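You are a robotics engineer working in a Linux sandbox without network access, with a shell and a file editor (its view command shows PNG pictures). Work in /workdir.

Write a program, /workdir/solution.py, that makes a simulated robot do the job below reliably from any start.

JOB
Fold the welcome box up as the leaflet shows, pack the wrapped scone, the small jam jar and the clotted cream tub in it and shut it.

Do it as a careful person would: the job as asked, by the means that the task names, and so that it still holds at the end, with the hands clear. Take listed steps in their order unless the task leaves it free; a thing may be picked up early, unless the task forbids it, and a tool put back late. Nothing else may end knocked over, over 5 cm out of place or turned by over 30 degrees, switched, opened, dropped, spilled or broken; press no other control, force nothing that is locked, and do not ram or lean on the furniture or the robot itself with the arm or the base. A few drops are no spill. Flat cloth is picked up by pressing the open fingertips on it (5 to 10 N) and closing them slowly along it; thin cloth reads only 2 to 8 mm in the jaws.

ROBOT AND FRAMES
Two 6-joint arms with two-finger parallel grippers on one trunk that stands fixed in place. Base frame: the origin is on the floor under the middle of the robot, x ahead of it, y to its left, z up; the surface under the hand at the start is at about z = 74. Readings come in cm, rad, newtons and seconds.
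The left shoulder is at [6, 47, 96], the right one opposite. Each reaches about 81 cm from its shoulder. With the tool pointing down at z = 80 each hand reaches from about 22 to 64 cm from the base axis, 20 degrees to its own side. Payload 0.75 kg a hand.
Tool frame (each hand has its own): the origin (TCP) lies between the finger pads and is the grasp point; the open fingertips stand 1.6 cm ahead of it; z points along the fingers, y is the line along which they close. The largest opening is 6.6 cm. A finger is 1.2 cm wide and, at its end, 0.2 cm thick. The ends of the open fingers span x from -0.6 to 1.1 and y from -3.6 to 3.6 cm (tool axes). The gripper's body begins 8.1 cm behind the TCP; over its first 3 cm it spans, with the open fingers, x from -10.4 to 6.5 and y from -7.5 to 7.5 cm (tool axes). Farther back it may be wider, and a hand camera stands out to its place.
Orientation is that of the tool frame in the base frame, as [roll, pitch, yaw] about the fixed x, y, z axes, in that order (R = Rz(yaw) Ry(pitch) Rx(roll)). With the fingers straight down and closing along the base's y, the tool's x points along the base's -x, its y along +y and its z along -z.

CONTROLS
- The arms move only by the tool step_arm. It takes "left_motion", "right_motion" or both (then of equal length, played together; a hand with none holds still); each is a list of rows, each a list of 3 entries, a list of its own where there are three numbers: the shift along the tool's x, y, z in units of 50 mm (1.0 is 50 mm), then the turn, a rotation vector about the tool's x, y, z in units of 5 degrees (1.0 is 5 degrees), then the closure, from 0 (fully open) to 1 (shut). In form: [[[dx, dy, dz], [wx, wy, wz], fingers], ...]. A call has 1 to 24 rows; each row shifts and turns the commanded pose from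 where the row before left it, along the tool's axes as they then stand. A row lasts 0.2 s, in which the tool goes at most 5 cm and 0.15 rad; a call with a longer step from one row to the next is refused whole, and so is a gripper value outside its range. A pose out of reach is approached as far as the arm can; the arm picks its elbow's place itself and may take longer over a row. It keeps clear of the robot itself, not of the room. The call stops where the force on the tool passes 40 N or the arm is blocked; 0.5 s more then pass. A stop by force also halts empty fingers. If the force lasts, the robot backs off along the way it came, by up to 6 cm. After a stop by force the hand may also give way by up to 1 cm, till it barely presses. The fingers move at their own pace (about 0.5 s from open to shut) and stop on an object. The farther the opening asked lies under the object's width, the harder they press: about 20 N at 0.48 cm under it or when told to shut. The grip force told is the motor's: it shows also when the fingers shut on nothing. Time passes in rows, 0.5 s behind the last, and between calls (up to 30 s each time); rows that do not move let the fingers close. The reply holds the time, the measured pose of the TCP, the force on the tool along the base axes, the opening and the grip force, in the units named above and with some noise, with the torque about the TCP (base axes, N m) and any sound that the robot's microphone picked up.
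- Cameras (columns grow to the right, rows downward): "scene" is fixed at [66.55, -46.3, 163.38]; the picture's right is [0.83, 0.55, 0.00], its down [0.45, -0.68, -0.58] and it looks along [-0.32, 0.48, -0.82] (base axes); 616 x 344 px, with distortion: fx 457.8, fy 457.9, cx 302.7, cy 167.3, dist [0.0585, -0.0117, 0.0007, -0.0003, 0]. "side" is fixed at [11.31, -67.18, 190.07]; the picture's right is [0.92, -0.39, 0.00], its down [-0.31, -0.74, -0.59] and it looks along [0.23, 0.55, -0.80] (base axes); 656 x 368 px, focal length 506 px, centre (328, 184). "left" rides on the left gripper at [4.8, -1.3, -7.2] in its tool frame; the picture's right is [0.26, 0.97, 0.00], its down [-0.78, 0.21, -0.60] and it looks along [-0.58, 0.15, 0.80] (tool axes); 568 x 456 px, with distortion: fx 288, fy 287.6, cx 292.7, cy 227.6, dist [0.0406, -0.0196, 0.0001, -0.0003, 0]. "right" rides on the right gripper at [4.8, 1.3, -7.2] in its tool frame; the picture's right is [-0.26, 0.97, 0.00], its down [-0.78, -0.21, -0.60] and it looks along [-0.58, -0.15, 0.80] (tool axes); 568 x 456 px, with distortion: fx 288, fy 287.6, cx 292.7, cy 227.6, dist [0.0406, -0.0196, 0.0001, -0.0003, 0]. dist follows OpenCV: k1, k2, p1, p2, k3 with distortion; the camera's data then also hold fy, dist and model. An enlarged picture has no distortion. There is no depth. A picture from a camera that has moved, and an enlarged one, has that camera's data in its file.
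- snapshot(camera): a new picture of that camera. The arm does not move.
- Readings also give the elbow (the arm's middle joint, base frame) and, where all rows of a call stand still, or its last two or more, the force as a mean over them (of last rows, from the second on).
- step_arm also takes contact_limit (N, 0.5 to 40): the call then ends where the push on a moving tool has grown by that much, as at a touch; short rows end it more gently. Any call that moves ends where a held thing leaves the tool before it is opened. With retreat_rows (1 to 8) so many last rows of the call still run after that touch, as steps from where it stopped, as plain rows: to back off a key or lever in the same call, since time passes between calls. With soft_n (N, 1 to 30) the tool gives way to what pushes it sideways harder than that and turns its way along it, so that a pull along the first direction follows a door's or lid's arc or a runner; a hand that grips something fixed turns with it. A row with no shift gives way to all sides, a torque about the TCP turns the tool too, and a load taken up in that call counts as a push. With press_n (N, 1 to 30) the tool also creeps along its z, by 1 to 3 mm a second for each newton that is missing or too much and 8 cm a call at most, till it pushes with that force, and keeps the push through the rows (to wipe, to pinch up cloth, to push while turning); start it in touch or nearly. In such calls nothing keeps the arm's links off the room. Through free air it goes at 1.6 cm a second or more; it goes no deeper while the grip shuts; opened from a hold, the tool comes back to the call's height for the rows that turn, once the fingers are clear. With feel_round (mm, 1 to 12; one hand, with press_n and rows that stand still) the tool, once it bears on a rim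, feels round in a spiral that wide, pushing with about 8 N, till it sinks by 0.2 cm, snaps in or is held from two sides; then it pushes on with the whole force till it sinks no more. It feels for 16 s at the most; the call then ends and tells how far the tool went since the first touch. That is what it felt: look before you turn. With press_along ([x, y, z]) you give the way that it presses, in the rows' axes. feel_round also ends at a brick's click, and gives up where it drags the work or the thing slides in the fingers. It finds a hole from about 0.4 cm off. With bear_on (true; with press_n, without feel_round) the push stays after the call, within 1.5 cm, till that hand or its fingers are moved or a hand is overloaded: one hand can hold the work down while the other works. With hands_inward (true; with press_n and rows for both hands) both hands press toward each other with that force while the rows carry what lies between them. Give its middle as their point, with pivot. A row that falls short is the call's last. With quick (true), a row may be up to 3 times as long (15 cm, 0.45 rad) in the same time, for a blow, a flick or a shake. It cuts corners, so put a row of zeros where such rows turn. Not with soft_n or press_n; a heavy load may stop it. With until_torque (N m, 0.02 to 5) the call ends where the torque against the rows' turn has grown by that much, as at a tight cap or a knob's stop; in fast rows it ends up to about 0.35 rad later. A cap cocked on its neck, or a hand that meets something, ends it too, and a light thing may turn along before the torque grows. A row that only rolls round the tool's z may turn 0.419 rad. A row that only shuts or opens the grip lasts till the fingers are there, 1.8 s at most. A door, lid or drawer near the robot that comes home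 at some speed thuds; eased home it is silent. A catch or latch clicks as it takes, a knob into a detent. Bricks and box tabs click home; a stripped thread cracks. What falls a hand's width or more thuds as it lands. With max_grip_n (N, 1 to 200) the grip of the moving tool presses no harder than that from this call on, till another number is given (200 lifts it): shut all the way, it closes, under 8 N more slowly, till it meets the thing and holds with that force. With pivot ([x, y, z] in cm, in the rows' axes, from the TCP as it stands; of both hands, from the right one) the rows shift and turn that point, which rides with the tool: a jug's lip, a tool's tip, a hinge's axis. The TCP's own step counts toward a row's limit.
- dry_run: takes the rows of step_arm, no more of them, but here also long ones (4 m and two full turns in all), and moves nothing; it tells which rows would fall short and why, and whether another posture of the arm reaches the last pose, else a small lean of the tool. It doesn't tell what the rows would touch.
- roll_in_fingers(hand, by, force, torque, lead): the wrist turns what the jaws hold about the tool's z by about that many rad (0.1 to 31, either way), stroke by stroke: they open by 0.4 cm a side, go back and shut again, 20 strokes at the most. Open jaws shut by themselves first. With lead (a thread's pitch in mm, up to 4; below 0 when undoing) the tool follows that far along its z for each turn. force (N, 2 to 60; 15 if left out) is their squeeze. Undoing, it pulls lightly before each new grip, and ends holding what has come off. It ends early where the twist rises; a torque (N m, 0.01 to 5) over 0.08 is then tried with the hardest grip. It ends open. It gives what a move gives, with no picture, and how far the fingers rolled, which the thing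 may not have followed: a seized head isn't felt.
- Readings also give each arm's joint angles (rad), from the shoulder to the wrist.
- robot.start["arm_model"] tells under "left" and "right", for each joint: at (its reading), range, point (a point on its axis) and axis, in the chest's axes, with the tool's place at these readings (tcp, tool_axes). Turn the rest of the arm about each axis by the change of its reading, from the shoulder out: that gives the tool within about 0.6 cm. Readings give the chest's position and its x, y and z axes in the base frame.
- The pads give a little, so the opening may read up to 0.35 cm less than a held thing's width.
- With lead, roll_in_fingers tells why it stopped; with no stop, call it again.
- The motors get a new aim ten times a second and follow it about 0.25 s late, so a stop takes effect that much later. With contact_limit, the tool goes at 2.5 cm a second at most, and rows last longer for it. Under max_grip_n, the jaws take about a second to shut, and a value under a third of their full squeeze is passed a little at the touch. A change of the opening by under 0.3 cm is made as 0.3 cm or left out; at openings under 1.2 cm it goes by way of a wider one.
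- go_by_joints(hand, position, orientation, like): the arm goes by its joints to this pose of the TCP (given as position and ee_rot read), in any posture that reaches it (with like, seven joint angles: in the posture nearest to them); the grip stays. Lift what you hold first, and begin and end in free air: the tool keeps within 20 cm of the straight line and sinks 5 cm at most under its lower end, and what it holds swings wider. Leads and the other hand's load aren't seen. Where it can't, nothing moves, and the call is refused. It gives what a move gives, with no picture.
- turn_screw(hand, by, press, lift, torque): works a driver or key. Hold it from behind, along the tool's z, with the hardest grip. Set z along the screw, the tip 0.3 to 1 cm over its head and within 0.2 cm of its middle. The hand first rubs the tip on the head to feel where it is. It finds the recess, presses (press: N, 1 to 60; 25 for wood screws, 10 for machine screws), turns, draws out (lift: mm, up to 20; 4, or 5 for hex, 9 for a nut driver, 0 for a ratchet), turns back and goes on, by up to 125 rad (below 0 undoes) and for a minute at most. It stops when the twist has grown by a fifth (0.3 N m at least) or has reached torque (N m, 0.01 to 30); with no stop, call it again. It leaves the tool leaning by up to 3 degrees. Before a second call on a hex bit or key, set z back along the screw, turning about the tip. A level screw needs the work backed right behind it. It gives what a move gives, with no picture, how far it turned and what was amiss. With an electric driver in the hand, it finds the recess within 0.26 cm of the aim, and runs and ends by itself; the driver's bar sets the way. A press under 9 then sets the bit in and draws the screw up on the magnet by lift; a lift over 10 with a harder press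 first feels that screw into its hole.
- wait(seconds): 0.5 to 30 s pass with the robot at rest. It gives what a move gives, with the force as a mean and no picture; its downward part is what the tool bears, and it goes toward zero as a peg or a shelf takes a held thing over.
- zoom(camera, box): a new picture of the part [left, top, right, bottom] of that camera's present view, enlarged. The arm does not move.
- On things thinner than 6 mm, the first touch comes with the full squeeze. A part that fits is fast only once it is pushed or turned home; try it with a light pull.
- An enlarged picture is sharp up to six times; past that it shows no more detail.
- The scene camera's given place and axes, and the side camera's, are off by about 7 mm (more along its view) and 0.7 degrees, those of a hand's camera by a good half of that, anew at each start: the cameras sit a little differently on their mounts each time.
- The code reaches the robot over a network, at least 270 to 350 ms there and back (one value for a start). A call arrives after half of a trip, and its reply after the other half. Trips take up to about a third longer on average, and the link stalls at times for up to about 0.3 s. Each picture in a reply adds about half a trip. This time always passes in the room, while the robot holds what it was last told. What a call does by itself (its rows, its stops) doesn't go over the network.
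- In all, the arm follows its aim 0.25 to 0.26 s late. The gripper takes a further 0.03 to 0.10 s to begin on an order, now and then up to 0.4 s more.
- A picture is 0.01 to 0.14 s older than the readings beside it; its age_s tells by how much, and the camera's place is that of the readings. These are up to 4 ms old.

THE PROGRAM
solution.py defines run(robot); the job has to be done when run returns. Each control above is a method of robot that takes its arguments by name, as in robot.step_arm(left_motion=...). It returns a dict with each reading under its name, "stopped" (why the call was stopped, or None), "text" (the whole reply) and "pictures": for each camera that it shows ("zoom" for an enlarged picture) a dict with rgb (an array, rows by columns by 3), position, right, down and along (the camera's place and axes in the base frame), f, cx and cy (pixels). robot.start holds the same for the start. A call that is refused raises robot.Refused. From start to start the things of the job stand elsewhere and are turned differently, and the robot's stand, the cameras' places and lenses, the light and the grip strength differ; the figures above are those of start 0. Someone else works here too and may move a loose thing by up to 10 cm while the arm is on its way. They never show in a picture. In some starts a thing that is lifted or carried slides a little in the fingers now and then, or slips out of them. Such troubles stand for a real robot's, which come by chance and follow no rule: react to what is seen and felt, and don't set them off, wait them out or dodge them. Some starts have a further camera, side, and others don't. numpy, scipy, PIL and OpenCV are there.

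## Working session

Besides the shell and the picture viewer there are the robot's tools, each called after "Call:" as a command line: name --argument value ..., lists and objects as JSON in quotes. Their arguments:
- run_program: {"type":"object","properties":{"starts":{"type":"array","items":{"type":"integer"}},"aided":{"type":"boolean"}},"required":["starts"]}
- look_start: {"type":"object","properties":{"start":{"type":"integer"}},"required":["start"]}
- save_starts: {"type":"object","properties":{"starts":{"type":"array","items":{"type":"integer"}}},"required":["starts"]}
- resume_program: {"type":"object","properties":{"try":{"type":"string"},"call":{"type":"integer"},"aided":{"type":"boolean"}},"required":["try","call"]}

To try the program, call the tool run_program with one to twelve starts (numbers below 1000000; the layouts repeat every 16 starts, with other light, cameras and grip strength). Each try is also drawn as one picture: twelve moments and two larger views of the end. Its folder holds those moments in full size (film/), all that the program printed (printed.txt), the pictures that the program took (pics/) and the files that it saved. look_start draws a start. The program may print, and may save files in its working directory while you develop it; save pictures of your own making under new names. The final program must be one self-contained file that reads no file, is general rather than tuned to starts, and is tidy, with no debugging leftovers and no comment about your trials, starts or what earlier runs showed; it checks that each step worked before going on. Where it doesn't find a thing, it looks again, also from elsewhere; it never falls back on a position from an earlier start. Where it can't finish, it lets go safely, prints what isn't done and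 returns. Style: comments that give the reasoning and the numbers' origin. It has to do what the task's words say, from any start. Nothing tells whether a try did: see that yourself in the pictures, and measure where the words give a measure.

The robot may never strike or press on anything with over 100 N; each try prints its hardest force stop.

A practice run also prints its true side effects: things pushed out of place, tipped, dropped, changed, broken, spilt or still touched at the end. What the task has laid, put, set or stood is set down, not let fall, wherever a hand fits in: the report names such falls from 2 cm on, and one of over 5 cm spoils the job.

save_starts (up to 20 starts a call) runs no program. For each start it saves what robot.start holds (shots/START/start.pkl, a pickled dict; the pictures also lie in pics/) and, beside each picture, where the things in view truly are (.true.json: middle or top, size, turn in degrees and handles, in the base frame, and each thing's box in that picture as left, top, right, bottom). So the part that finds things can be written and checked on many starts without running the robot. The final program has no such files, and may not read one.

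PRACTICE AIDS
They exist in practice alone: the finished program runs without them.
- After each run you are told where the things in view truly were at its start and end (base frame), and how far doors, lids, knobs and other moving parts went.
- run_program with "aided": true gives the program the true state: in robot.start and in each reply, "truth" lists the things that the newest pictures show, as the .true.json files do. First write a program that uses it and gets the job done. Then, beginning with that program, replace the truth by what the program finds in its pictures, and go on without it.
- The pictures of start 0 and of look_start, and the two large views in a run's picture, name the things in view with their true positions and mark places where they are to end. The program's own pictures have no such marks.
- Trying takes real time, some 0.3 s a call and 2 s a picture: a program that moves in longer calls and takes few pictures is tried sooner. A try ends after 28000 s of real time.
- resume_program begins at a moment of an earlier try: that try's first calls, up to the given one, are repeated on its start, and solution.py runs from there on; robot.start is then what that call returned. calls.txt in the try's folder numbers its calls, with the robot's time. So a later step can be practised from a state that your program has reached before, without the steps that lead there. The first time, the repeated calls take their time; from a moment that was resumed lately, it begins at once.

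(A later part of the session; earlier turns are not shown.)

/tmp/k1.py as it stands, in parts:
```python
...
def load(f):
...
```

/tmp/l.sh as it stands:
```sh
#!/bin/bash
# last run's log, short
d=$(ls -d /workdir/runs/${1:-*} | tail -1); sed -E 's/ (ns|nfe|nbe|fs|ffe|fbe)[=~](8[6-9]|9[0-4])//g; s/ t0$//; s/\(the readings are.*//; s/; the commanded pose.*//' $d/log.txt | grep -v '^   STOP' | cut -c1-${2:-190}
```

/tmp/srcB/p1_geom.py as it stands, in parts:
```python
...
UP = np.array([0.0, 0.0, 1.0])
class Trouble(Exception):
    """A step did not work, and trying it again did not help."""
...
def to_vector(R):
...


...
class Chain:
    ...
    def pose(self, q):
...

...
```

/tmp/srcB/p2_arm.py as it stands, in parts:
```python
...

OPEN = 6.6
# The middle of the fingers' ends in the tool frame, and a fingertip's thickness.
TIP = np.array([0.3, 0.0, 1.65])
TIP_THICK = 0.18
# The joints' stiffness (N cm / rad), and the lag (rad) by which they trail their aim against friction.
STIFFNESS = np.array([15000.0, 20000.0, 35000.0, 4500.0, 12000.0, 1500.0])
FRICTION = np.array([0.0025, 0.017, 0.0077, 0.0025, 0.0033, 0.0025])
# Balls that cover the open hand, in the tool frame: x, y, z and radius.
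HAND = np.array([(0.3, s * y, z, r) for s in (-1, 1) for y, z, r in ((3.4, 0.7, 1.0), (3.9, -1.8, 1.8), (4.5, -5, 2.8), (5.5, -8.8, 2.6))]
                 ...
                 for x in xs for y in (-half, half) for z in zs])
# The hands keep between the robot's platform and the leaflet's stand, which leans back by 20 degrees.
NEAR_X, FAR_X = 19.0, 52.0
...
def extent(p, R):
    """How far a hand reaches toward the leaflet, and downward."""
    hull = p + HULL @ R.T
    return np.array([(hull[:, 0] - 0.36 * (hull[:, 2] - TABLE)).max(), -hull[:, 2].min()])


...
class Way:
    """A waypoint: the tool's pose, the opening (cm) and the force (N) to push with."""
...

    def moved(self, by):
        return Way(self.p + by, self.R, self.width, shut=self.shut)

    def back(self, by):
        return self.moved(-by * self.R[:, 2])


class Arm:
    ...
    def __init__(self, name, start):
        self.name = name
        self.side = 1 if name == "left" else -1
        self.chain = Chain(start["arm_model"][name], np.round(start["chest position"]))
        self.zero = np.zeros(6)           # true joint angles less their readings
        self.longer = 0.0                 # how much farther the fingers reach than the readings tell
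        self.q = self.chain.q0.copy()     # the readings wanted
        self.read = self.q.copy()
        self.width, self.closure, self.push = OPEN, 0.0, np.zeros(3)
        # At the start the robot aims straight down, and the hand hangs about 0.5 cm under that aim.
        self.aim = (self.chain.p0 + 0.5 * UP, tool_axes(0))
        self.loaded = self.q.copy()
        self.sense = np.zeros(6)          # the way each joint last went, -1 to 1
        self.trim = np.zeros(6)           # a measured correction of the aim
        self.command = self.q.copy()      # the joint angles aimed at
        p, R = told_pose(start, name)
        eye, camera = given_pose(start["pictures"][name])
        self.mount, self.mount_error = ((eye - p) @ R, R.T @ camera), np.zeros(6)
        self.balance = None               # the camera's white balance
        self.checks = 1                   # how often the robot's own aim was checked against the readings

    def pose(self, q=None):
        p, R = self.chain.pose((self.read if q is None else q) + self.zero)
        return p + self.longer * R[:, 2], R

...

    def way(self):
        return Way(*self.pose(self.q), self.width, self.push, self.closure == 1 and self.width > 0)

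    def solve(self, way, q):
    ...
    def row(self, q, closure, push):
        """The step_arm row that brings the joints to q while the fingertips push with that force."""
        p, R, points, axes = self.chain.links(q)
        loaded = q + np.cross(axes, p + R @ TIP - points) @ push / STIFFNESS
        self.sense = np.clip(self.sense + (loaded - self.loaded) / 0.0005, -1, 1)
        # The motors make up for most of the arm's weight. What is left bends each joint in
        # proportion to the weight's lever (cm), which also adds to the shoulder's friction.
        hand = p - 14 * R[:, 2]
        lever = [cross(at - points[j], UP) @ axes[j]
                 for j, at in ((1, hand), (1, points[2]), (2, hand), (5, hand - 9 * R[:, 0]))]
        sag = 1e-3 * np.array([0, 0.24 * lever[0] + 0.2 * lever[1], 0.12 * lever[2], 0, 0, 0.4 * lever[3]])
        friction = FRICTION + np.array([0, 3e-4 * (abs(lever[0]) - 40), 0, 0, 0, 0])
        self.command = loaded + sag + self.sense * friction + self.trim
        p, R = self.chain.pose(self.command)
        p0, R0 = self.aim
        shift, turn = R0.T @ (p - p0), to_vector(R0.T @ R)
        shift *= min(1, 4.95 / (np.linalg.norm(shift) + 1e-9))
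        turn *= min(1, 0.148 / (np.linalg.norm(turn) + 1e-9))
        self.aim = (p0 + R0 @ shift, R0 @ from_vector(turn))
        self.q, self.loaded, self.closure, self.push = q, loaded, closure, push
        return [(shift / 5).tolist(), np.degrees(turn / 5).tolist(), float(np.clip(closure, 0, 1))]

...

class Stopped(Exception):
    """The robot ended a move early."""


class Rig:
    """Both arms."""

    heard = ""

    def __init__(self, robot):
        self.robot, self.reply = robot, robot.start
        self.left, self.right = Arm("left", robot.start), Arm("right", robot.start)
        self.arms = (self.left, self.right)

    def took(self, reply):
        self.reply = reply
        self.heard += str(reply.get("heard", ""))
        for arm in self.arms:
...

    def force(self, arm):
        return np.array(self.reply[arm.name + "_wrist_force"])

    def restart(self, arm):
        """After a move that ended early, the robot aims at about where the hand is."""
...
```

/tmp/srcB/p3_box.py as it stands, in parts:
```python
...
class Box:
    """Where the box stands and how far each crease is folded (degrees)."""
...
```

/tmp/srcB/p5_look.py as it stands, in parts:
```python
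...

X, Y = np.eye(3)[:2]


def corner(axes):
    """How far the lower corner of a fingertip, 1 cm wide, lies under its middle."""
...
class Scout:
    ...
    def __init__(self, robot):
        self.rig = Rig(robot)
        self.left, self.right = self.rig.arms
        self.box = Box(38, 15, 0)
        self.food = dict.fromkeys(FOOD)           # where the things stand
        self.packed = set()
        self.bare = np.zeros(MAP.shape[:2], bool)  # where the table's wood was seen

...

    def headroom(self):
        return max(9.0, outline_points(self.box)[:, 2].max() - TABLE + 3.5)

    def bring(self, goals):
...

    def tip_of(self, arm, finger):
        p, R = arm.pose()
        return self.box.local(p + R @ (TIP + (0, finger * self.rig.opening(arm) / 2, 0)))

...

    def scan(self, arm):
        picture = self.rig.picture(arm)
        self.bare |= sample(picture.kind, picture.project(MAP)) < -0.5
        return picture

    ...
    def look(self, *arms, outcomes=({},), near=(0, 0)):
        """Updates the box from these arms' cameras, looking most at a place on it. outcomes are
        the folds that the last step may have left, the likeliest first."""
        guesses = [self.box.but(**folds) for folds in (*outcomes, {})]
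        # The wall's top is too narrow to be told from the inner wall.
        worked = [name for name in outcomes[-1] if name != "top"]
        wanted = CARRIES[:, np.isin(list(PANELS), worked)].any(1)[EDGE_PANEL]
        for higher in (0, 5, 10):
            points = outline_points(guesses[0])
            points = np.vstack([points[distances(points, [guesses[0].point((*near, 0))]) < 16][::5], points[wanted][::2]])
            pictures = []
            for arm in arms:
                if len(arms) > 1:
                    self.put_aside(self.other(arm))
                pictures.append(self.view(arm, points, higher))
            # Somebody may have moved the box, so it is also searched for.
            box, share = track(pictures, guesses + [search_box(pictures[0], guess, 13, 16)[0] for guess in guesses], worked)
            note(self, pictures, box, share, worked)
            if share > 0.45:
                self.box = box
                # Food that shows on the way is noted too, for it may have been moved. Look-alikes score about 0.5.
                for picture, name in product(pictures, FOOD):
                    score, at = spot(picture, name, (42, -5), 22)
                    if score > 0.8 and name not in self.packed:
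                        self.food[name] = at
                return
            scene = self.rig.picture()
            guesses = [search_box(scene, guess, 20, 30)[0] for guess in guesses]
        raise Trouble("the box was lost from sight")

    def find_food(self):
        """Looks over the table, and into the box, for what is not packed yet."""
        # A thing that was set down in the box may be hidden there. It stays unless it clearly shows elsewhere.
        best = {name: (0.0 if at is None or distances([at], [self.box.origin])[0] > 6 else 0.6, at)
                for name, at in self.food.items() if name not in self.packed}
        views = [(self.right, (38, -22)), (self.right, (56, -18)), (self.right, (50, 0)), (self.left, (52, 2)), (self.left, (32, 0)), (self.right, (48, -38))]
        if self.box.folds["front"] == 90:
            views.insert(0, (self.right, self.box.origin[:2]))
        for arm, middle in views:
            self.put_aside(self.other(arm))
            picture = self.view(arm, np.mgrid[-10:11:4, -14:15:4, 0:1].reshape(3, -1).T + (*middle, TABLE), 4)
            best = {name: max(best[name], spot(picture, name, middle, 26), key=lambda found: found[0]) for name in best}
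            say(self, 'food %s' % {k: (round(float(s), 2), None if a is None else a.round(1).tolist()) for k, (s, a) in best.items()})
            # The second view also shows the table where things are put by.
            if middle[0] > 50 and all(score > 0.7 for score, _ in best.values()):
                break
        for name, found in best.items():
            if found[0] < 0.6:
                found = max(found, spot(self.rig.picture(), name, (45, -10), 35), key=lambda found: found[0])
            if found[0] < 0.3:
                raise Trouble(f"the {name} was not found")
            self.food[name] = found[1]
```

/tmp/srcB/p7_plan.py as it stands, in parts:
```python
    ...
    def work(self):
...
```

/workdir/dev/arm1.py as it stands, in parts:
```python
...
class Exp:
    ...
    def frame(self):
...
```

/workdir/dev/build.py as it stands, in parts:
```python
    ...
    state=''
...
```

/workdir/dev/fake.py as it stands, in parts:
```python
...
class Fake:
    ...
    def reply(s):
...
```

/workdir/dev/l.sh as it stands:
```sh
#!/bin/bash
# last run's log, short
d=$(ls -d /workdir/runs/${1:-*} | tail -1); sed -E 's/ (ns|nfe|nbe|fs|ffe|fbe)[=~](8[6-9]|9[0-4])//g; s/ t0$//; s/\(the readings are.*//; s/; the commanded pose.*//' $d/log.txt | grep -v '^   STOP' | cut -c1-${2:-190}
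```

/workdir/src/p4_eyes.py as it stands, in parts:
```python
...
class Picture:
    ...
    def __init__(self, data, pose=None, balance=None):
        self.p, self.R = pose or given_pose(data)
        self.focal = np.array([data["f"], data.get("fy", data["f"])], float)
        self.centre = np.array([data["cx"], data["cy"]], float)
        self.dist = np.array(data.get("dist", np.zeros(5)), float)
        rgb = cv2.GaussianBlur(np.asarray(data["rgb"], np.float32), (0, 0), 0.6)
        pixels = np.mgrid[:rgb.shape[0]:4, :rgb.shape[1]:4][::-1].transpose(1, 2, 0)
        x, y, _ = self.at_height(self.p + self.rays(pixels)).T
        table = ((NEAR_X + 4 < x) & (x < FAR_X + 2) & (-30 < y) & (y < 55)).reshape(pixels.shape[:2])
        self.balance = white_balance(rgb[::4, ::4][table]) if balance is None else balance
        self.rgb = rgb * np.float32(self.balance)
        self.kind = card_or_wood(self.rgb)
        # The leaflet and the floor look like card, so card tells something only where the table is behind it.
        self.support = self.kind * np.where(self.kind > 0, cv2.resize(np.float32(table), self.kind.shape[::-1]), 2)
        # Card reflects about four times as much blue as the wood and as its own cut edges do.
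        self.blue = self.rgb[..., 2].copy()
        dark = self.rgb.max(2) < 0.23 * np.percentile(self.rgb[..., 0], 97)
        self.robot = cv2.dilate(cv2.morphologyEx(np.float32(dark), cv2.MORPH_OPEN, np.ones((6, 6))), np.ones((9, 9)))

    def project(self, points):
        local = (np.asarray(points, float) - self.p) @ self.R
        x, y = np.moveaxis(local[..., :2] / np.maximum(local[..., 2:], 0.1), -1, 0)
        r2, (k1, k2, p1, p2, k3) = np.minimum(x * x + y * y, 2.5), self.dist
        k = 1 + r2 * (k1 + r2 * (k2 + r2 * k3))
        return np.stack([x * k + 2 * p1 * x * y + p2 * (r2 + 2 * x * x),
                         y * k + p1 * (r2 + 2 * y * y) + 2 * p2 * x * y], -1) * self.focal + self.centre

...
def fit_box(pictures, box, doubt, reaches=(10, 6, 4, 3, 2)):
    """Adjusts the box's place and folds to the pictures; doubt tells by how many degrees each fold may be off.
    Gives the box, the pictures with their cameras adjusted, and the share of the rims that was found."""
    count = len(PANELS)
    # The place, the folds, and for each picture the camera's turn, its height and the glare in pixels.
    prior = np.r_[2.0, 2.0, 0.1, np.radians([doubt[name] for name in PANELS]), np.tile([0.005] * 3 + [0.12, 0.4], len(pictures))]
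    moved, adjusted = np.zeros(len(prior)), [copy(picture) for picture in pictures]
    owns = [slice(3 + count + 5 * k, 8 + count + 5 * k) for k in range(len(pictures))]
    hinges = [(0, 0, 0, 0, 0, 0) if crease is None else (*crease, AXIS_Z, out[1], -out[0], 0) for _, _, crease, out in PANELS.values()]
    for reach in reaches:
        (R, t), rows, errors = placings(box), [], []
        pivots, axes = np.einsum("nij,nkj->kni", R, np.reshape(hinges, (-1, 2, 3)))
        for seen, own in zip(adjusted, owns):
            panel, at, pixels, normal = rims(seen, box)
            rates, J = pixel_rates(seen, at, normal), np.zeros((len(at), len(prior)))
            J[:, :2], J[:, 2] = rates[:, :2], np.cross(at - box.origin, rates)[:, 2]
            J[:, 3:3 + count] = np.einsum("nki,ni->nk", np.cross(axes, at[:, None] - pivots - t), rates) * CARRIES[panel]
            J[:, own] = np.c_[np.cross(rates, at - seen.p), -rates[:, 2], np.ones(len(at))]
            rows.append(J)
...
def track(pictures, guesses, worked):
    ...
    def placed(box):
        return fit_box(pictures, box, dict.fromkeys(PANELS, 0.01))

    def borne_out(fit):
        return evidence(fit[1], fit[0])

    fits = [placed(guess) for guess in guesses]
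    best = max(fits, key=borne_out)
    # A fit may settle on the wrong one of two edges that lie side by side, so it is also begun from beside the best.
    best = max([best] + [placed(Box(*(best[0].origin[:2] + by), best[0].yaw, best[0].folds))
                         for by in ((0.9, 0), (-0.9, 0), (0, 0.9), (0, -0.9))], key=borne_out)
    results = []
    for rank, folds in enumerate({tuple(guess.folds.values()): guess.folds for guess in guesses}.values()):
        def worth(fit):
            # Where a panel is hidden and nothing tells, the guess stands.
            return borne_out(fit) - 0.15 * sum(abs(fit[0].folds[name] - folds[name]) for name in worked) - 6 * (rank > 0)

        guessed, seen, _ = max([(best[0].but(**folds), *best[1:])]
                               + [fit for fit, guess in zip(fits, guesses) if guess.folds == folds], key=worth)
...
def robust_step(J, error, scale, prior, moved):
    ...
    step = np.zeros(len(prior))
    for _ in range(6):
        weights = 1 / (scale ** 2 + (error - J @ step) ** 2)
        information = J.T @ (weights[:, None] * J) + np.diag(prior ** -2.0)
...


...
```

```bash
cd /workdir; for r in 089_start13 089_start3 089_start8 089_start9 089_start10 089_start6 089_start11; do echo $r; dev/l.sh $r 150 | grep -E "(scone|jar|tub) [01]\.|in the box|! " | tr '\n' ';' | sed 's/  */ /g'; echo; done; cat src/p1_geom.py | sed -n 1,112p; cat src/p3_box.py
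```

```text
089_start13
 #55 jar 0.91 off [-0.3 -0. ] ; #68 tub 0.99 off [-0.2 -0.1] ; #124 scone 1.00 off [0.1 0.4] ; #538 scone 0.99 off [0.2 0.3] ; #547 scone in the box 0.99 off [0.2 0.1] ; #551 jar 0.00 off [-0. -0.] ; #551 ! the jar is not where it was ; #570 jar 0.93 off [ 0. -0.] ; #580 jar in the box 0.92 off [-0.2 0.1] ; #584 tub 0.99 off [-0.1 -0.2] ; #593 tub in the box 0.98 off [-0.1 -0. ] ;
089_start3
 #49 jar 0.93 off [-0.1 0.1] ; #61 tub 0.97 off [-0.2 -0. ] ; #614 scone 1.00 off [0.3 0.1] ; #623 scone in the box 0.96 off [ 0.4 -0.1] ; #627 jar 0.92 off [0.1 0.2] ; #636 jar in the box 0.88 off [0.2 0.1] ; #640 tub 0.95 off [-0.2 -0. ] ; #650 tub in the box 0.84 off [-0. -0.2] ;
089_start8
 #61 scone 1.00 off [-0.1 0.1] ; #73 jar 0.94 off [-0.3 -0. ] ; #84 tub 0.99 off [0.1 0.1] ; #627 scone 1.00 off [-0.1 -0.1] ; #636 scone in the box 0.84 off [-0. -0.1] ; #640 jar 0.94 off [0.2 0.2] ; #648 jar in the box 0.87 off [-0. -0.1] ; #652 tub 0.99 off [0. 0.1] ; #660 tub in the box 0.94 off [-0.1 -0.2] ;
089_start9
 #55 jar 0.94 off [-0. 0.] ; #68 scone 0.97 off [-0.2 -0.3] ; #80 tub 0.99 off [-0.1 -0.3] ; #538 scone 1.00 off [0.1 0.2] ; #547 scone in the box 0.93 off [-0.1 0. ] ; #551 jar 0.92 off [ 0.4 -0. ] ; #561 jar in the box 0.89 off [ 0.1 -0.1] ; #565 tub 0.99 off [-0.3 -0.2] ; #575 tub in the box 0.91 off [-0.2 -0.3] ;
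089_start10
 #55 scone 1.00 off [-0.4 -0.1] ; #67 jar 0.93 off [-0.3 -0.2] ; #528 scone 1.00 off [0.2 0.1] ; #538 scone in the box 0.97 off [ 0.2 -0.2] ; #542 jar 0.94 off [0.1 0. ] ; #551 jar in the box 0.91 off [-0.1 -0.1] ; #555 tub 0.89 off [0. 0.3] ; #568 tub 0.99 off [-0.3 -0.4] ; #578 tub in the box 0.89 off [-0.2 -0. ] ;
089_start6
 #53 jar 0.90 off [-0.1 0.3] ; #65 tub 0.98 off [-0.1 0.1] ; #77 scone 1.00 off [-0.1 0.3] ; #795 scone 1.00 off [-0.2 -0.1] ; #804 scone in the box 0.94 off [ 0.6 -0. ] ; #808 jar 0.89 off [-0. 0.1] ; #817 jar in the box 0.93 off [0.4 0.2] ; #821 tub 0.97 off [-0.2 -0.1] ; #831 tub in the box 0.95 off [0. 0.3] ;
089_start11
 #55 jar 0.90 off [0.4 0.7] ; #67 scone 1.00 off [0.1 0.5] ; #101 ! stopped in row 5 (left hand): the held thing left the tool; #727 scone 1.00 off [0. 0.] ; #737 scone in the box 1.00 off [ 0.5 -0.1] ; #741 jar 0.87 off [ 0.3 -0.1] ; #751 jar in the box 0.90 off [0. 0.2] ; #755 tub 0.97 off [0.9 0.3] ; #764 tub in the box 0.87 off [0.1 0.2] ;
import re
from collections import Counter
from contextlib import suppress
from copy import copy
from functools import partial
from itertools import product

import cv2
import numpy as np
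from scipy import ndimage
from scipy.optimize import least_squares
from scipy.spatial.transform import Rotation

TABLE = 74.0
UP = np.array([0.0, 0.0, 1.0])


class Trouble(Exception):
    """A step did not work, and trying it again did not help."""


# ---------------------------------------------------------------- geometry

def unit(v):
    v = np.asarray(v, float)
    return v / np.linalg.norm(v)


def cross(a, b):
    return np.array([a[1] * b[2] - a[2] * b[1], a[2] * b[0] - a[0] * b[2], a[0] * b[1] - a[1] * b[0]])


def about(axis, angle):
    """The rotation by angle (rad) about a unit axis."""
    x, y, z = axis
    c, s = np.cos(angle), np.sin(angle)
    k = 1 - c
    return np.array([[c + k * x * x, k * x * y - s * z, k * x * z + s * y],
                     [k * x * y + s * z, c + k * y * y, k * y * z - s * x],
                     [k * x * z - s * y, k * y * z + s * x, c + k * z * z]])


def from_vector(w):
    angle = np.linalg.norm(w)
    return about(np.asarray(w) / angle, angle) if angle > 1e-12 else np.eye(3)


def to_vector(R):
    return Rotation.from_matrix(R).as_rotvec()


def nearest_rotation(M):
    u, _, vt = np.linalg.svd(np.asarray(M, float))
    return u @ vt


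def sind(a):
    return np.sin(np.radians(a))


def cosd(a):
    return np.cos(np.radians(a))


def tool_axes(heading, lean_x=0.0, lean_y=0.0):
    """Tool axes for fingers pointing down, with the big camera sticking out toward heading and
    the gripper's body leant toward +x and +y (all in degrees)."""
    return (about((0, 1, 0), np.radians(lean_x)) @ about((1, 0, 0), -np.radians(lean_y))
            @ about(UP, np.radians(heading)) @ np.diag([-1.0, 1.0, -1.0]))


class Chain:
    """One arm's kinematics. The third of the seven joints told is a dummy that never turns."""

    USED = [0, 1, 3, 4, 5, 6]

    def __init__(self, model, chest):
        self.q0 = np.array(model["at"])[self.USED]
        self.limits = np.array(model["range"])[self.USED]
        self.points = np.array(model["point"])[self.USED] + chest
        self.axes = np.array([unit(model["axis"][j]) for j in self.USED])
        self.p0 = np.array(model["tcp"]) + chest
        self.R0 = nearest_rotation(np.array(model["tool_axes"]).T)

    def links(self, q):
        """The tool's place and axes, and each joint's point and axis."""
        R, t = np.eye(3), np.zeros(3)
        points, axes = np.empty((6, 3)), np.empty((6, 3))
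        for j in range(6):
            points[j], axes[j] = R @ self.points[j] + t, R @ self.axes[j]
            R = R @ about(self.axes[j], q[j] - self.q0[j])
            t = points[j] - R @ self.points[j]
        return R @ self.p0 + t, R @ self.R0, points, axes

    def pose(self, q):
        return self.links(q)[:2]

    def solve(self, p, R, q):
        """Damped Newton steps from q; gives the joint angles and what is left of the error (cm)."""
        q = np.array(q, float)
        for _ in range(60):
            at, axes_at, points, axes = self.links(q)
            # A radian counts as 20 cm, the length of the hand.
            error = np.r_[p - at, 20 * to_vector(R @ axes_at.T)]
            if np.linalg.norm(error) < 2e-3:
                break
            J = np.vstack([np.cross(axes, at - points).T, 20 * axes.T])
            step = np.linalg.solve(J.T @ J + 0.2 * np.eye(6), J.T @ error)
            q = np.clip(q + step * min(1, 0.4 / (np.abs(step).max() + 1e-9)), *self.limits.T)
        return q, np.linalg.norm(error)


# ---------------------------------------------------------------- the box

# The box's frame stands on the table under the middle of its base: x across the box, away from
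# the robot, y toward the lid. Outlines are those of the flat blank, in cm.
BOARD = 0.3
AXIS_Z = 0.14
SIDE_X, WALL_Y, EAR_Y, WING_X = 8.65, 8.17, 7.82, 8.19
TOP_Y, INNER_Y, END_Y, LID_Y, FLAP_Y = 13.47, 14.14, 19.12, 13.47, 28.8
SIDE_HEIGHT, WALL_HEIGHT, WING_WIDTH, FLAP_WIDTH = 5.13, 5.3, 4.38, 4.3


def mirrored(half):
    return half + [(-x, y) for x, y in half[::-1]]


def make_panels():
    """name: (parent, outline, a point of the crease, the direction from the crease into the panel)"""
    panels = {
        "base": (None, mirrored([(SIDE_X, -WALL_Y), (SIDE_X, WALL_Y)]), None, None),
        "front": ("base", mirrored([(8.66, -TOP_Y), (8.66, -WALL_Y)]), (0, -WALL_Y), (0, -1)),
        "top": ("front", mirrored([(8.28, -INNER_Y), (8.28, -TOP_Y)]), (0, -TOP_Y), (0, -1)),
        "inner": ("top", mirrored([(7.95, -END_Y), (8.25, -INNER_Y)]), (0, -INNER_Y), (0, -1)),
        "back": ("base", mirrored([(8.55, WALL_Y), (8.55, LID_Y)]), (0, WALL_Y), (0, 1)),
        "lid": ("back", mirrored([(WING_X, LID_Y), (WING_X, FLAP_Y)]), (0, LID_Y), (0, 1)),
        "flap": ("lid", mirrored([(7.68, FLAP_Y), (6.5, 33.1)]), (0, FLAP_Y), (0, 1)),
    }
    wing = [(WING_X, 14.0), (8.95, 14.2), (9.86, 14.77), (10.79, 15.78), (11.69, 17.17), (12.56, 18.9),
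            (12.56, 26.25), (WING_X, 27.95)]
    side = [(SIDE_X, -EAR_Y), (13.78, -EAR_Y), (13.78, EAR_Y), (SIDE_X, EAR_Y)]
    ear = [(8.9, EAR_Y), (13.59, EAR_Y), (13.59, 11.71), (12.56, 13.73), (8.9, 13.73)]
    for s, name in ((-1, "near"), (1, "far")):
        panels[name + " side"] = ("base", [(s * x, y) for x, y in side[::s]], (s * SIDE_X, 0), (s, 0))
        panels[name + " wing"] = ("lid", [(s * x, y) for x, y in wing[::s]], (s * WING_X, 0), (s, 0))
        for e, end in ((-1, "front"), (1, "back")):
            panels[f"{name} {end} ear"] = (name + " side", [(s * x, e * y) for x, y in ear[::s * e]],
                                           (0, e * EAR_Y), (0, e))
    return panels


PANELS = make_panels()
NEAR_FAR = {-1: "near", 1: "far"}
FRONT_BACK = {-1: "front", 1: "back"}


class Box:
    """Where the box stands and how far each crease is folded (degrees)."""

    def __init__(self, x, y, yaw, folds=None):
        self.origin, self.yaw = np.array([x, y, TABLE]), yaw
        self.axes = about(UP, np.radians(yaw))
        self.folds = dict.fromkeys(PANELS, 0.0) | (folds or {})

    def but(self, **folds):
        return Box(*self.origin[:2], self.yaw, self.folds | folds)

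    def point(self, at):
        return self.origin + np.asarray(at, float) @ self.axes.T

    def local(self, p):
        return (np.asarray(p, float) - self.origin) @ self.axes

    def placing(self, name):
        """(R, t) that carry the panel from the flat blank to its place in the box's frame."""
        parent, _, crease, out = PANELS[name]
        if parent is None:
            return np.eye(3), np.zeros(3)
        R, t = self.placing(parent)
        turn, pivot = about((out[1], -out[0], 0), np.radians(self.folds[name])), np.array([*crease, AXIS_Z])
        return R @ turn, t + R @ (pivot - turn @ pivot)

    def on(self, name, flat):
        """Points given on the flat blank, in the box's frame."""
        R, t = self.placing(name)
        return np.asarray(flat, float) @ R.T + t

    def way(self, at, axes, width, finger=0, push=(0, 0, 0), shut=False):
        """A waypoint in the box's frame. At `at` is the middle of the fingertips or, with finger
        +1 or -1, the inner edge of the fingertip on that side of the tool's y."""
        R = self.axes @ axes
        p = self.point(at) - R @ (TIP + (0, finger * width / 2, 0))
        return Way(p, R, width, self.axes @ np.array(push, float), shut)

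    def touch(self, at, normal, axes, width, finger=0, newtons=0.0):
        """A waypoint at which a corner of the fingertip, 1 cm wide, bears on a face."""
        return self.way(at + normal * 0.5 * abs(normal @ axes[:, 0]), axes, width, finger, -normal * newtons)

    def outside(self, name, flat):
        """A point of the face that lay on the table, and that face's normal."""
        return self.on(name, (*flat, 0)), -self.placing(name)[0] @ UP

    def astride(self, first, second, push=(0, 0, 0), less=0.0):
        """A waypoint with a fingertip at each of two points; the second lies farther toward the lid."""
        across = second - first
        axes = tool_axes(0, 0, -np.degrees(np.arctan2(across[2], across[1])))
        return self.way(second, axes, np.linalg.norm(across) - less, 1, push)
```

```bash
cd /workdir; grep -n "food\|jar" runs/089_start13/log.txt | cut -c1-150 | tail -9; python3 - <<'E'
import pickle,glob,numpy as np
for run in sorted(glob.glob('/workdir/runs/08[0349]*')+glob.glob('/workdir/runs/079*')):
    last=None;out=[]
    for f in sorted(glob.glob(run+'/state_*.pkl'),key=lambda f:int(f.split('_')[-1][:-4])):
        n,T,plain=pickle.load(open(f,'rb')); at=plain[3].get('at','')
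        now={k:np.array(T[k]['centre'][:2]) for k in ('wrapped scone','small jam jar','clotted cream tub','welcome box') if k in T}
        if last:
            for k in now:
                if k in last[1] and np.linalg.norm(now[k]-last[1][k])>1.5 and k!='welcome box' and k.split()[-1] not in last[0]: out.append(f'{k.split()[-1]} {np.round(now[k]-last[1][k],1)} during "{last[0]}" #{n}')
        last=(at,now)
    print(run[14:],out)
E
```

```text
97:[547 t=1256] pack the jar
98:  #551 jar 0.00 off [-0. -0.] 
99:  #551 ! the jar is not where it was 
100:  #557 food {'jar': (0.0, [20.1, 0.1]), 'tub': (0.13, [31.0, 11.7])} 
101:  #559 food {'jar': (0.98, [44.4, -25.9]), 'tub': (0.83, [61.3, -25.2])} 
102:  #561 food {'jar': (0.98, [44.4, -25.9]), 'tub': (0.84, [61.4, -24.9])} 
105:[567 t=1293] pack the jar
106:  #570 jar 0.93 off [ 0. -0.] 
107:  #580 jar in the box 0.92 off [-0.2  0.1] 
079_start5 []
079_start7 []
080_start1 []
080_start2 []
080_start5 []
080_start7 []
083_start10 []
083_start15 []
083_start2 []
083_start4 []
084_start0 ['scone [ 0.8 -4.9] during "shut the box" #720', 'jar [ 0.9 -4.5] during "shut the box" #720', 'tub [ 1.2 -5. ] during "shut the box" #720']
084_start10 []
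084_start14 ['scone [ 1.  -1.2] during "shut the box" #826', 'jar [ 1.  -1.7] during "shut the box" #826', 'scone [-1.5 -1.7] during "shut the box" #901', 'jar [-1.7 -3.2] during "shut the box" #901', 'tub [-1.8 -0.5] during "shut the box" #901', 'scone [0.3 2.7] during "shut the box" #1003', 'jar [0.5 3.8] during "shut the box" #1003', 'tub [1.  3.2] during "shut the box" #1003']
084_start15 []
089_start10 []
089_start11 []
089_start12 []
089_start13 []
089_start3 []
089_start6 []
089_start8 []
089_start9 []
```

```bash
cd /workdir; for r in 089_start13 089_start3 089_start8 089_start9 089_start10 089_start6 084_start0 084_start14 084_start10; do echo $r; dev/l.sh $r 150 | grep -B1 -A7 "squeezed" | grep -v "look\|=>\|^\[\|^--" | sed 's/ F\[[^]]*\]//; s/front=9[01] //' | cut -c1-110; done
```

```text
089_start13
  #392 squeezed tip[2.62, -6.99, 2.71] w1.33 box(37.8 -5.6 2.0) top=38 inner=130
   SOUND heard: click, click
  #400 N14 L21 tip[2.57, -7.44, 2.33] w0.93 box(38.0 -5.4 1.1) top=80 inner=100
  #409 N20 L26 tip[6.78, -8.04, 5.63] w0.00 box(37.9 -5.3 1.9) top=94 inner=86
089_start3
  #465 squeezed tip[2.58, -6.95, 2.67] w1.32 box(37.8 -5.6 1.5) top=38 inner=130
  #473 N14 L21 tip[2.47, -7.46, 1.86] w0.90 box(37.9 -5.4 0.4) top=70 inner=110
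   SOUND heard: click, click
  #475 N20 L28 tip[2.42, -7.39, 1.68] w0.91 box(37.9 -5.5 0.4) top=84 inner=96
  #484 N20 L27 tip[6.74, -7.83, 5.56] w0.00 box(37.9 -5.4 1.1) top=95 inner=86
089_start8
  #479 squeezed tip[2.69, -7.14, 2.58] w1.23 box(37.7 -5.5 1.1) top=42 inner=128
  #487 N14 L18 tip[2.34, -7.52, 1.61] w0.90 box(37.8 -5.4 0.8) top=69 inner=111
   SOUND heard: click, click
  #489 N20 L27 tip[2.28, -7.56, 1.45] w0.90 box(37.9 -5.4 0.1) top=82 inner=99
  #498 N20 L26 tip[6.98, -7.83, 5.68] w0.00 box(37.8 -5.4 0.8) top=94 inner=86
089_start9
  #389 squeezed tip[2.56, -7.15, 2.48] w1.17 box(37.4 -5.3 2.1) top=45 inner=127
  #397 N14 L20 tip[2.46, -7.43, 1.91] w0.90 box(37.6 -5.1 1.0) top=70 inner=110
   SOUND heard: click, click
  #399 N20 L28 tip[2.49, -7.47, 1.72] w0.90 box(37.6 -5.1 0.5) top=83 inner=97
  #407 N20 L27 tip[7.0, -7.76, 5.78] w0.00 box(37.6 -5.1 0.5) top=94 inner=86
089_start10
  #379 squeezed tip[2.84, -7.22, 2.47] w1.07 box(37.6 -5.5 1.8) top=47 inner=127
  #387 N14 L22 tip[2.69, -7.45, 1.79] w0.93 box(37.7 -5.5 1.6) top=70 inner=110
   SOUND heard: click, click
  #389 N20 L27 tip[2.64, -7.5, 1.62] w0.93 box(37.7 -5.5 1.6) top=84 inner=97
  #398 N20 L28 tip[7.26, -8.01, 5.64] w0.00 box(37.6 -5.4 1.9) top=95 inner=85
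089_start6
  #648 squeezed tip[2.94, -6.92, 2.45] w1.24 box(37.5 -5.7 0.4) top=42 inner=128
  #655 N14 L24 tip[2.8, -7.41, 1.78] w0.90 box(37.5 -5.6 0.5) top=71 inner=109
   SOUND heard: click, click
  #657 N20 L27 tip[2.73, -7.29, 1.62] w0.91 box(37.5 -5.7 0.5) top=83 inner=98
  #665 N20 L28 tip[7.25, -7.6, 5.56] w0.00 box(37.4 -5.6 0.6) top=94 inner=86
084_start0
  #441 squeezed tip[2.42, -6.99, 2.53] w1.23 box(37.7 -5.7 1.6) top=41 inner=129
  #449 N14 L20 tip[2.44, -7.43, 2.3] w0.86 box(37.8 -5.6 1.6) top=69 inner=111
   SOUND heard: click, click
  #451 N20 L27 tip[2.11, -7.38, 1.51] w0.91 box(37.8 -5.7 1.5) top=84 inner=97
  #460 N20 L26 tip[6.6, -7.73, 5.68] w0.00 box(37.8 -5.7 1.6) top=94 inner=86
084_start14
  #493 squeezed tip[2.63, -6.88, 3.09] w1.33 box(37.4 -5.5 1.5) top=33 inner=132
  #501 N14 L22 tip[2.26, -7.46, 2.03] w0.91 box(37.6 -5.4 1.4) top=69 inner=111
  #503 N20 L25 tip[2.21, -7.38, 1.96] w0.91 box(37.6 -5.5 1.4) top=71 inner=109
   SOUND heard: click, click
  #505 N22 L28 tip[2.17, -7.4, 1.8] w0.91 box(37.6 -5.5 1.2) top=84 inner=97
  #513 N20 L11 tip[6.87, -7.9, 5.55] w0.00 box(37.5 -5.4 1.4) top=95 inner=86
084_start10
```

```bash
cd /workdir; cat dev/fake.py | tail -50
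```

```text
import sys,pickle,time; sys.path.insert(0,'/workdir/dev')
import build, numpy as np, glob
src=open('/workdir/solution.py').read() if 'final' in sys.argv else ''.join(open(f).read() for f in sorted(glob.glob('/workdir/src/p[1-8]*.py')))
G={'say':lambda *a:None,'note':lambda *a:None}; exec(compile(src,'sol','exec'),G); globals().update({k:v for k,v in G.items() if k[0]!='_'})
class Fake:
    class Refused(Exception): pass
    def __init__(s): s.start=pickle.load(open('/workdir/shots/5/start.pkl','rb')); s.n=0; s.rows=0; s.t=0; s.gap=99
    def reply(s):
        r={'stopped':None,'heard':'click, click'}
        for a in s.job.rig.arms:
            p,R=a.chain.pose(a.q); q=np.insert(a.q,2,0)
            r.update({a.name+'_joint angles':q,a.name+'_position':p,a.name+'_ee_rot':Rotation.from_matrix(R).as_euler('xyz'),a.name+'_width':a.width,a.name+'_wrist_force':np.zeros(3)})
        g=s.job.left.gap(s.job.left.q,s.job.right)
        if g<0.5 and s.at!='lock the front': print('   gap %.1f'%g,s.at,s.n)
        return r
    def step_arm(s,**k):
        s.n+=1; n=max(len(v) for kk,v in k.items() if kk.endswith('motion')); s.t+=0.2*n+0.9; return s.reply()
    def wait(s,seconds): s.n+=1; s.t+=seconds+.4; return s.reply()
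def go(box,food,folds=None,prepared=False,quiet=True):
    rb=Fake(); j=rb.job=Job(rb); j.box=Box(*box,folds); j.food={k:np.array(v,float) for k,v in zip(FOOD,food)}; j.bare[:]=True; j.prepared=prepared
    def look(*arms,outcomes=({},),near=(0,0)):
        j.box=j.box.but(**outcomes[0])
        for a in arms:
            if len(arms)>1: j.put_aside(j.other(a))
            P=outline_points(j.box); j.view(a,P[distances(P,[j.box.point((*near,0))])<16][::5]); rb.t+=.6
    j.look=look; j.scan=lambda arm:None; j.survey=j.find_food=lambda:None; j.rig.picture=lambda *a:None
    G['spot']=lambda pic,name,near,*a:(1,np.array(near))
    def squeeze(arm,n):
        f=sys._getframe(1); w={'grip_ear':4.67,'pinch':.25,'roll_front':1.2,'seat_front':.9}.get(f.f_code.co_name) or FOOD[f.f_locals['name']][2]
        j.rig.play({arm:[(arm.q,1.0,arm.push)]*6}); arm.width=w; j.rig.reply[arm.name+'_width']=w; return w
    j.rig.squeeze=squeeze
    att=j.attempt
    def attempt(name,*a):
        rb.at=name; n,t=rb.n,rb.t; att(name,*a)
        if not quiet: print('%-32s %3d calls %3.0f s'%(name,rb.n-n,rb.t-t))
    j.attempt=attempt; w=j.withdraw
    def withdraw(): print('   TROUBLE',rb.at,sys.exc_info()[1]); w()
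    j.withdraw=withdraw
    try: j.work(); print('done',box,rb.n,round(rb.t))
    except Trouble as e: print('failed',box,e)
    return j
if __name__=='__main__':
    go((43,17.2,16),[(41.4,-26.2),(45.5,-10.5),(58.4,-14.5)],quiet=False)
    go((46.8,7.2,12),[(45,-20.7),(34.2,-26.5),(65.6,-10)])
    go((28.7,6.4,-5),[(45,-20.7),(34.2,-26.5),(62.6,9.2)])
    far=[(56,-25),(62,-25),(58,-15)]
    go((31,6,10),far,{'near side':95,'far side':24,'near front ear':-42,'near back ear':-42},True)
    up={n:90 for n in PANELS if 'side' in n or 'ear' in n.split()}
    go((37,-5,0),far,up|{'front':10,'top':2,'inner':50},True)
    go((37,3,0),far,up|LOCKED|{'near wing':102,'far wing':102,'back':5,'flap':59},True)
```

```bash
cd /workdir; cat > /tmp/ed.py <<'E'
def edit(path, *pairs):
    s=open('/workdir/src/'+path).read()
    for a,b in zip(pairs[::2],pairs[1::2]):
        assert s.count(a)==1,(path,s.count(a),a[:70]); s=s.replace(a,b)
    open('/workdir/src/'+path,'w').write(s)
E
cat > /tmp/e1.py <<'E'
exec(open('/tmp/ed.py').read())
edit('p1_geom.py',
'import re\nfrom collections','''"""Folds the welcome box, packs the scone, the jam jar and the cream tub in it, and shuts it.

The box is modelled as rigid panels on creases. After every step the hand cameras' pictures are
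fitted with that model, and the next step is chosen from the folds that are seen. So a step that
did not work is done again, and a thing that was moved is found again.

The arms are soft and their readings are degrees off, while the card asks for a millimetre. So the
arms are first calibrated on the flat blank, and every move makes up for sag and friction.

Units: cm, newtons, seconds; degrees for folds, headings and leans, radians for joints.
"""
import re
from collections import Counter
from contextlib import suppress
from copy import copy
from functools import partial
from itertools import product
#CUT''',
'''#CUT import Counter
from contextlib import suppress
from copy import copy
from functools import partial
from itertools import product
''','',
'TABLE = 74.0\nUP = np.array([0.0, 0.0, 1.0])\n','TABLE = 74.0    # the height of the table\'s top, from the robot\'s description\nX, Y, UP = np.eye(3)\n',
'''    """A step did not work, and trying it again did not help."""
''','''    """A check showed that a step did not work."""


class Stopped(Trouble):
    """The robot ended a move early."""
''',
'def cross(a, b):\n','def cross(a, b):\n    """Far quicker than numpy\'s for a single pair."""\n')
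edit('p2_arm.py',
'''OPEN = 6.6
# The middle of the fingers' ends in the tool frame, and a fingertip's thickness.
TIP = np.array([0.3, 0.0, 1.65])
TIP_THICK = 0.18
# The joints' stiffness (N cm / rad), and the lag (rad) by which they trail their aim against friction.
''','''# The widest opening, and the middle of the fingers' ends in the tool frame, from the gripper's description.
OPEN = 6.6
TIP = np.array([0.3, 0.0, 1.65])
# The joints' stiffness (N cm / rad), and the lag (rad) by which they trail their aim against friction.
# Both are properties of the arm, measured as the readings' offset from the aim with and without load.
''',
'# Balls that cover the open hand, in the tool frame: x, y, z and radius.','# Balls that cover the open hand, in the tool frame: x, y, z and radius. They keep the hands apart.',
'''# The hands keep between the robot's platform and the leaflet's stand, which leans back by 20 degrees.''',
'''# The hands keep between the robot's platform, which ends at x = 16.5, and the leaflet at the table's back.''',
'''    """How far a hand reaches toward the leaflet, and downward."""''','''    """How far a hand reaches toward the leaflet, which leans back by 20 degrees, and downward."""''',
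'''class Stopped(Exception):
    """The robot ended a move early."""


class Rig:
    """Both arms."""

    heard = ""

    def __init__(self, robot):
        self.robot, self.reply = robot, robot.start
''','''class Rig:
    """Both arms, and all calls to the robot."""

    def __init__(self, robot):
        self.robot, self.reply, self.heard = robot, robot.start, ""
''',
'''    def force(self, arm):
        return np.array(self.reply[arm.name + "_wrist_force"])

''','',
'''        p, R = self.chain.pose(self.command)
        p0, R0 = self.aim
        shift, turn = R0.T @ (p - p0), to_vector(R0.T @ R)
''','''        p, R = self.chain.pose(self.command)
        p0, R0 = self.aim
        # A row may go 5 cm and 0.15 rad, and is told in units of 5 cm and 5 degrees.
        shift, turn = R0.T @ (p - p0), to_vector(R0.T @ R)
''',
'''    def pose(self, q=None):
        p, R = self.chain.pose((self''','''    def pose(self, q=None):
        """Where the tool truly is at these joint readings, or at the last ones."""
        p, R = self.chain.pose((self''',
'''    def way(self):
        return Way(''','''    def way(self):
        """The waypoint that the arm was last sent to."""
        return Way(''',
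'''        self.mount, self.mount_error = (''','''        # The camera's place and axes in the tool frame as told, and its shift and turn from there.
        self.mount, self.mount_error = (''')
edit('p3_box.py',
'''# the robot, y toward the lid. Outlines are those of the flat blank, in cm.
BOARD = 0.3
AXIS_Z = 0.14
SIDE_X, WALL_Y, EAR_Y, WING_X = 8.65, 8.17, 7.82, 8.19
TOP_Y, INNER_Y, END_Y, LID_Y, FLAP_Y = 13.47, 14.14, 19.12, 13.47, 28.8
SIDE_HEIGHT, WALL_HEIGHT, WING_WIDTH, FLAP_WIDTH = 5.13, 5.3, 4.38, 4.3
''','''# the robot, y toward the lid. The front is double: an outer wall, a narrow top, and an inner wall
# whose tabs snap into the base. All sizes are measured on the flat blank.
BOARD, AXIS_Z = 0.3, 0.14    # the card's thickness, and the height of the creases' axes
SIDE_X, WALL_Y, EAR_Y, WING_X = 8.65, 8.17, 7.82, 8.19    # where the creases lie
TOP_Y, INNER_Y, LID_Y, FLAP_Y = 13.47, 14.14, 13.47, 28.8
''',
'(7.95, -END_Y)','(7.95, -19.12)',
'''    def point(self, at):''','''    def moved(self, by):
        return Box(*(self.origin[:2] + by[:2]), self.yaw, self.folds)

    def point(self, at):''',
'push=(0, 0, 0), less=0.0):','push=(0, 0, 0)):','np.linalg.norm(across) - less','np.linalg.norm(across)')
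edit('p4_eyes.py',
'''placed(Box(*(best[0].origin[:2] + by), best[0].yaw, best[0].folds))
                         for by in ((0.9, 0), (-0.9, 0), (0, 0.9), (0, -0.9))], key=borne_out)''',
'''placed(best[0].moved(0.9 * by)) for by in (X, -X, Y, -Y)], key=borne_out)''',
'''        dark = self.rgb.max(2)''','''        # The robot is black. Edges next to it are not the card's.
        dark = self.rgb.max(2)''',
'''    def project(self, points):
''','''    def project(self, points):
        """The pixels of points in the base frame, with the lens's distortion."""
''',
'''    for _ in range(6):
        weights''','''    for _ in range(6):
        weights''',
'''    for reach in reaches:
        (R, t), rows''','''    # The edges are sought within fewer and fewer pixels of where they are expected.
    for reach in reaches:
        (R, t), rows''')
edit('p5_look.py',
'''X, Y = np.eye(3)[:2]


''','',
'''    def headroom(self):
''','''    def headroom(self):
        """The height over the table at which a hand clears the box and the food, with room for its sag."""
''',
'''    def tip_of(self, arm, finger):
''','''    def tip_of(self, arm, finger):
        """Where a fingertip's inner edge is, in the box's frame."""
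''',
'''    def scan(self, arm):
''','''    def scan(self, arm):
        """Takes a picture, and notes where it shows the table."""
''',
'''        raise Trouble("the box was lost''','''        raise Trouble("the box was lost''',
'''            if share > 0.45:
''','''            # A right fit finds some three quarters of the rims, a wrong one about a quarter.
            if share > 0.45:
''',
'''        views = [(self.right, (38, -22)), (self.right, (56, -18)), (self.right, (50, 0)), (self.left, (52, 2)), (self.left, (32, 0)), (self.right, (48, -38))]
''','''        # Together these views cover the table within the arms' reach, but for where the blank lies.
        views = [(self.right, (38, -22)), (self.right, (56, -18)), (self.right, (50, 0)),
                 (self.left, (52, 2)), (self.left, (32, 0)), (self.right, (48, -38))]
''',
'''        self.box = Box(38, 15, 0)
''','''        self.box = Box(38, 15, 0)                 # the middle of the search for the blank, until it is found
''')
E
python3 /tmp/e1.py; grep -n "TIP_THICK\|SIDE_HEIGHT\|WALL_HEIGHT\|WING_WIDTH\|FLAP_WIDTH\|END_Y\|KEEP\|SLACK\|rig.force\|less" src/*.py dev/real.py | cut -c1-140; head -30 src/p1_geom.py
```

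```text
src/p2_arm.py:57:        self.zero = np.zeros(6)           # true joint angles less their readings
src/p4_eyes.py:187:    # A probe is free unless other card lies in front of the edge or, inside the panel, in front of the panel.
src/p5_look.py:181:        # A thing that was set down in the box may be hidden there. It stays unless it clearly shows elsewhere.
src/p6_job.py:10:# rest at KEEP times that angle less SLACK degrees, within some seconds.
src/p6_job.py:11:CREASE, KEEP, SLACK = 0.95, 0.623, 4.3
src/p6_job.py:158:        """Takes the box to where both hands can work on it, unless it is within so many cm and degrees of there."""
src/p6_job.py:171:        """Both sides, the near one first unless the hand would meet the robot's platform there."""
src/p6_job.py:415:            say(self, 'N%d L%.0f' % (newtons, self.rig.force(left)[2]), right, 1)
"""Folds the welcome box, packs the scone, the jam jar and the cream tub in it, and shuts it.

The box is modelled as rigid panels on creases. After every step the hand cameras' pictures are
fitted with that model, and the next step is chosen from the folds that are seen. So a step that
did not work is done again, and a thing that was moved is found again.

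The arms are soft and their readings are degrees off, while the card asks for a millimetre. So the
arms are first calibrated on the flat blank, and every move makes up for sag and friction.

Units: cm, newtons, seconds; degrees for folds, headings and leans, radians for joints.
"""
import re
from collections import Counter
from contextlib import suppress
from copy import copy
from functools import partial
from itertools import product

import cv2
import numpy as np
from scipy import ndimage
from scipy.optimize import least_squares
from scipy.spatial.transform import Rotation

TABLE = 74.0    # the height of the table's top, from the robot's description
X, Y, UP = np.eye(3)


class Trouble(Exception):
    """A check showed that a step did not work."""
```

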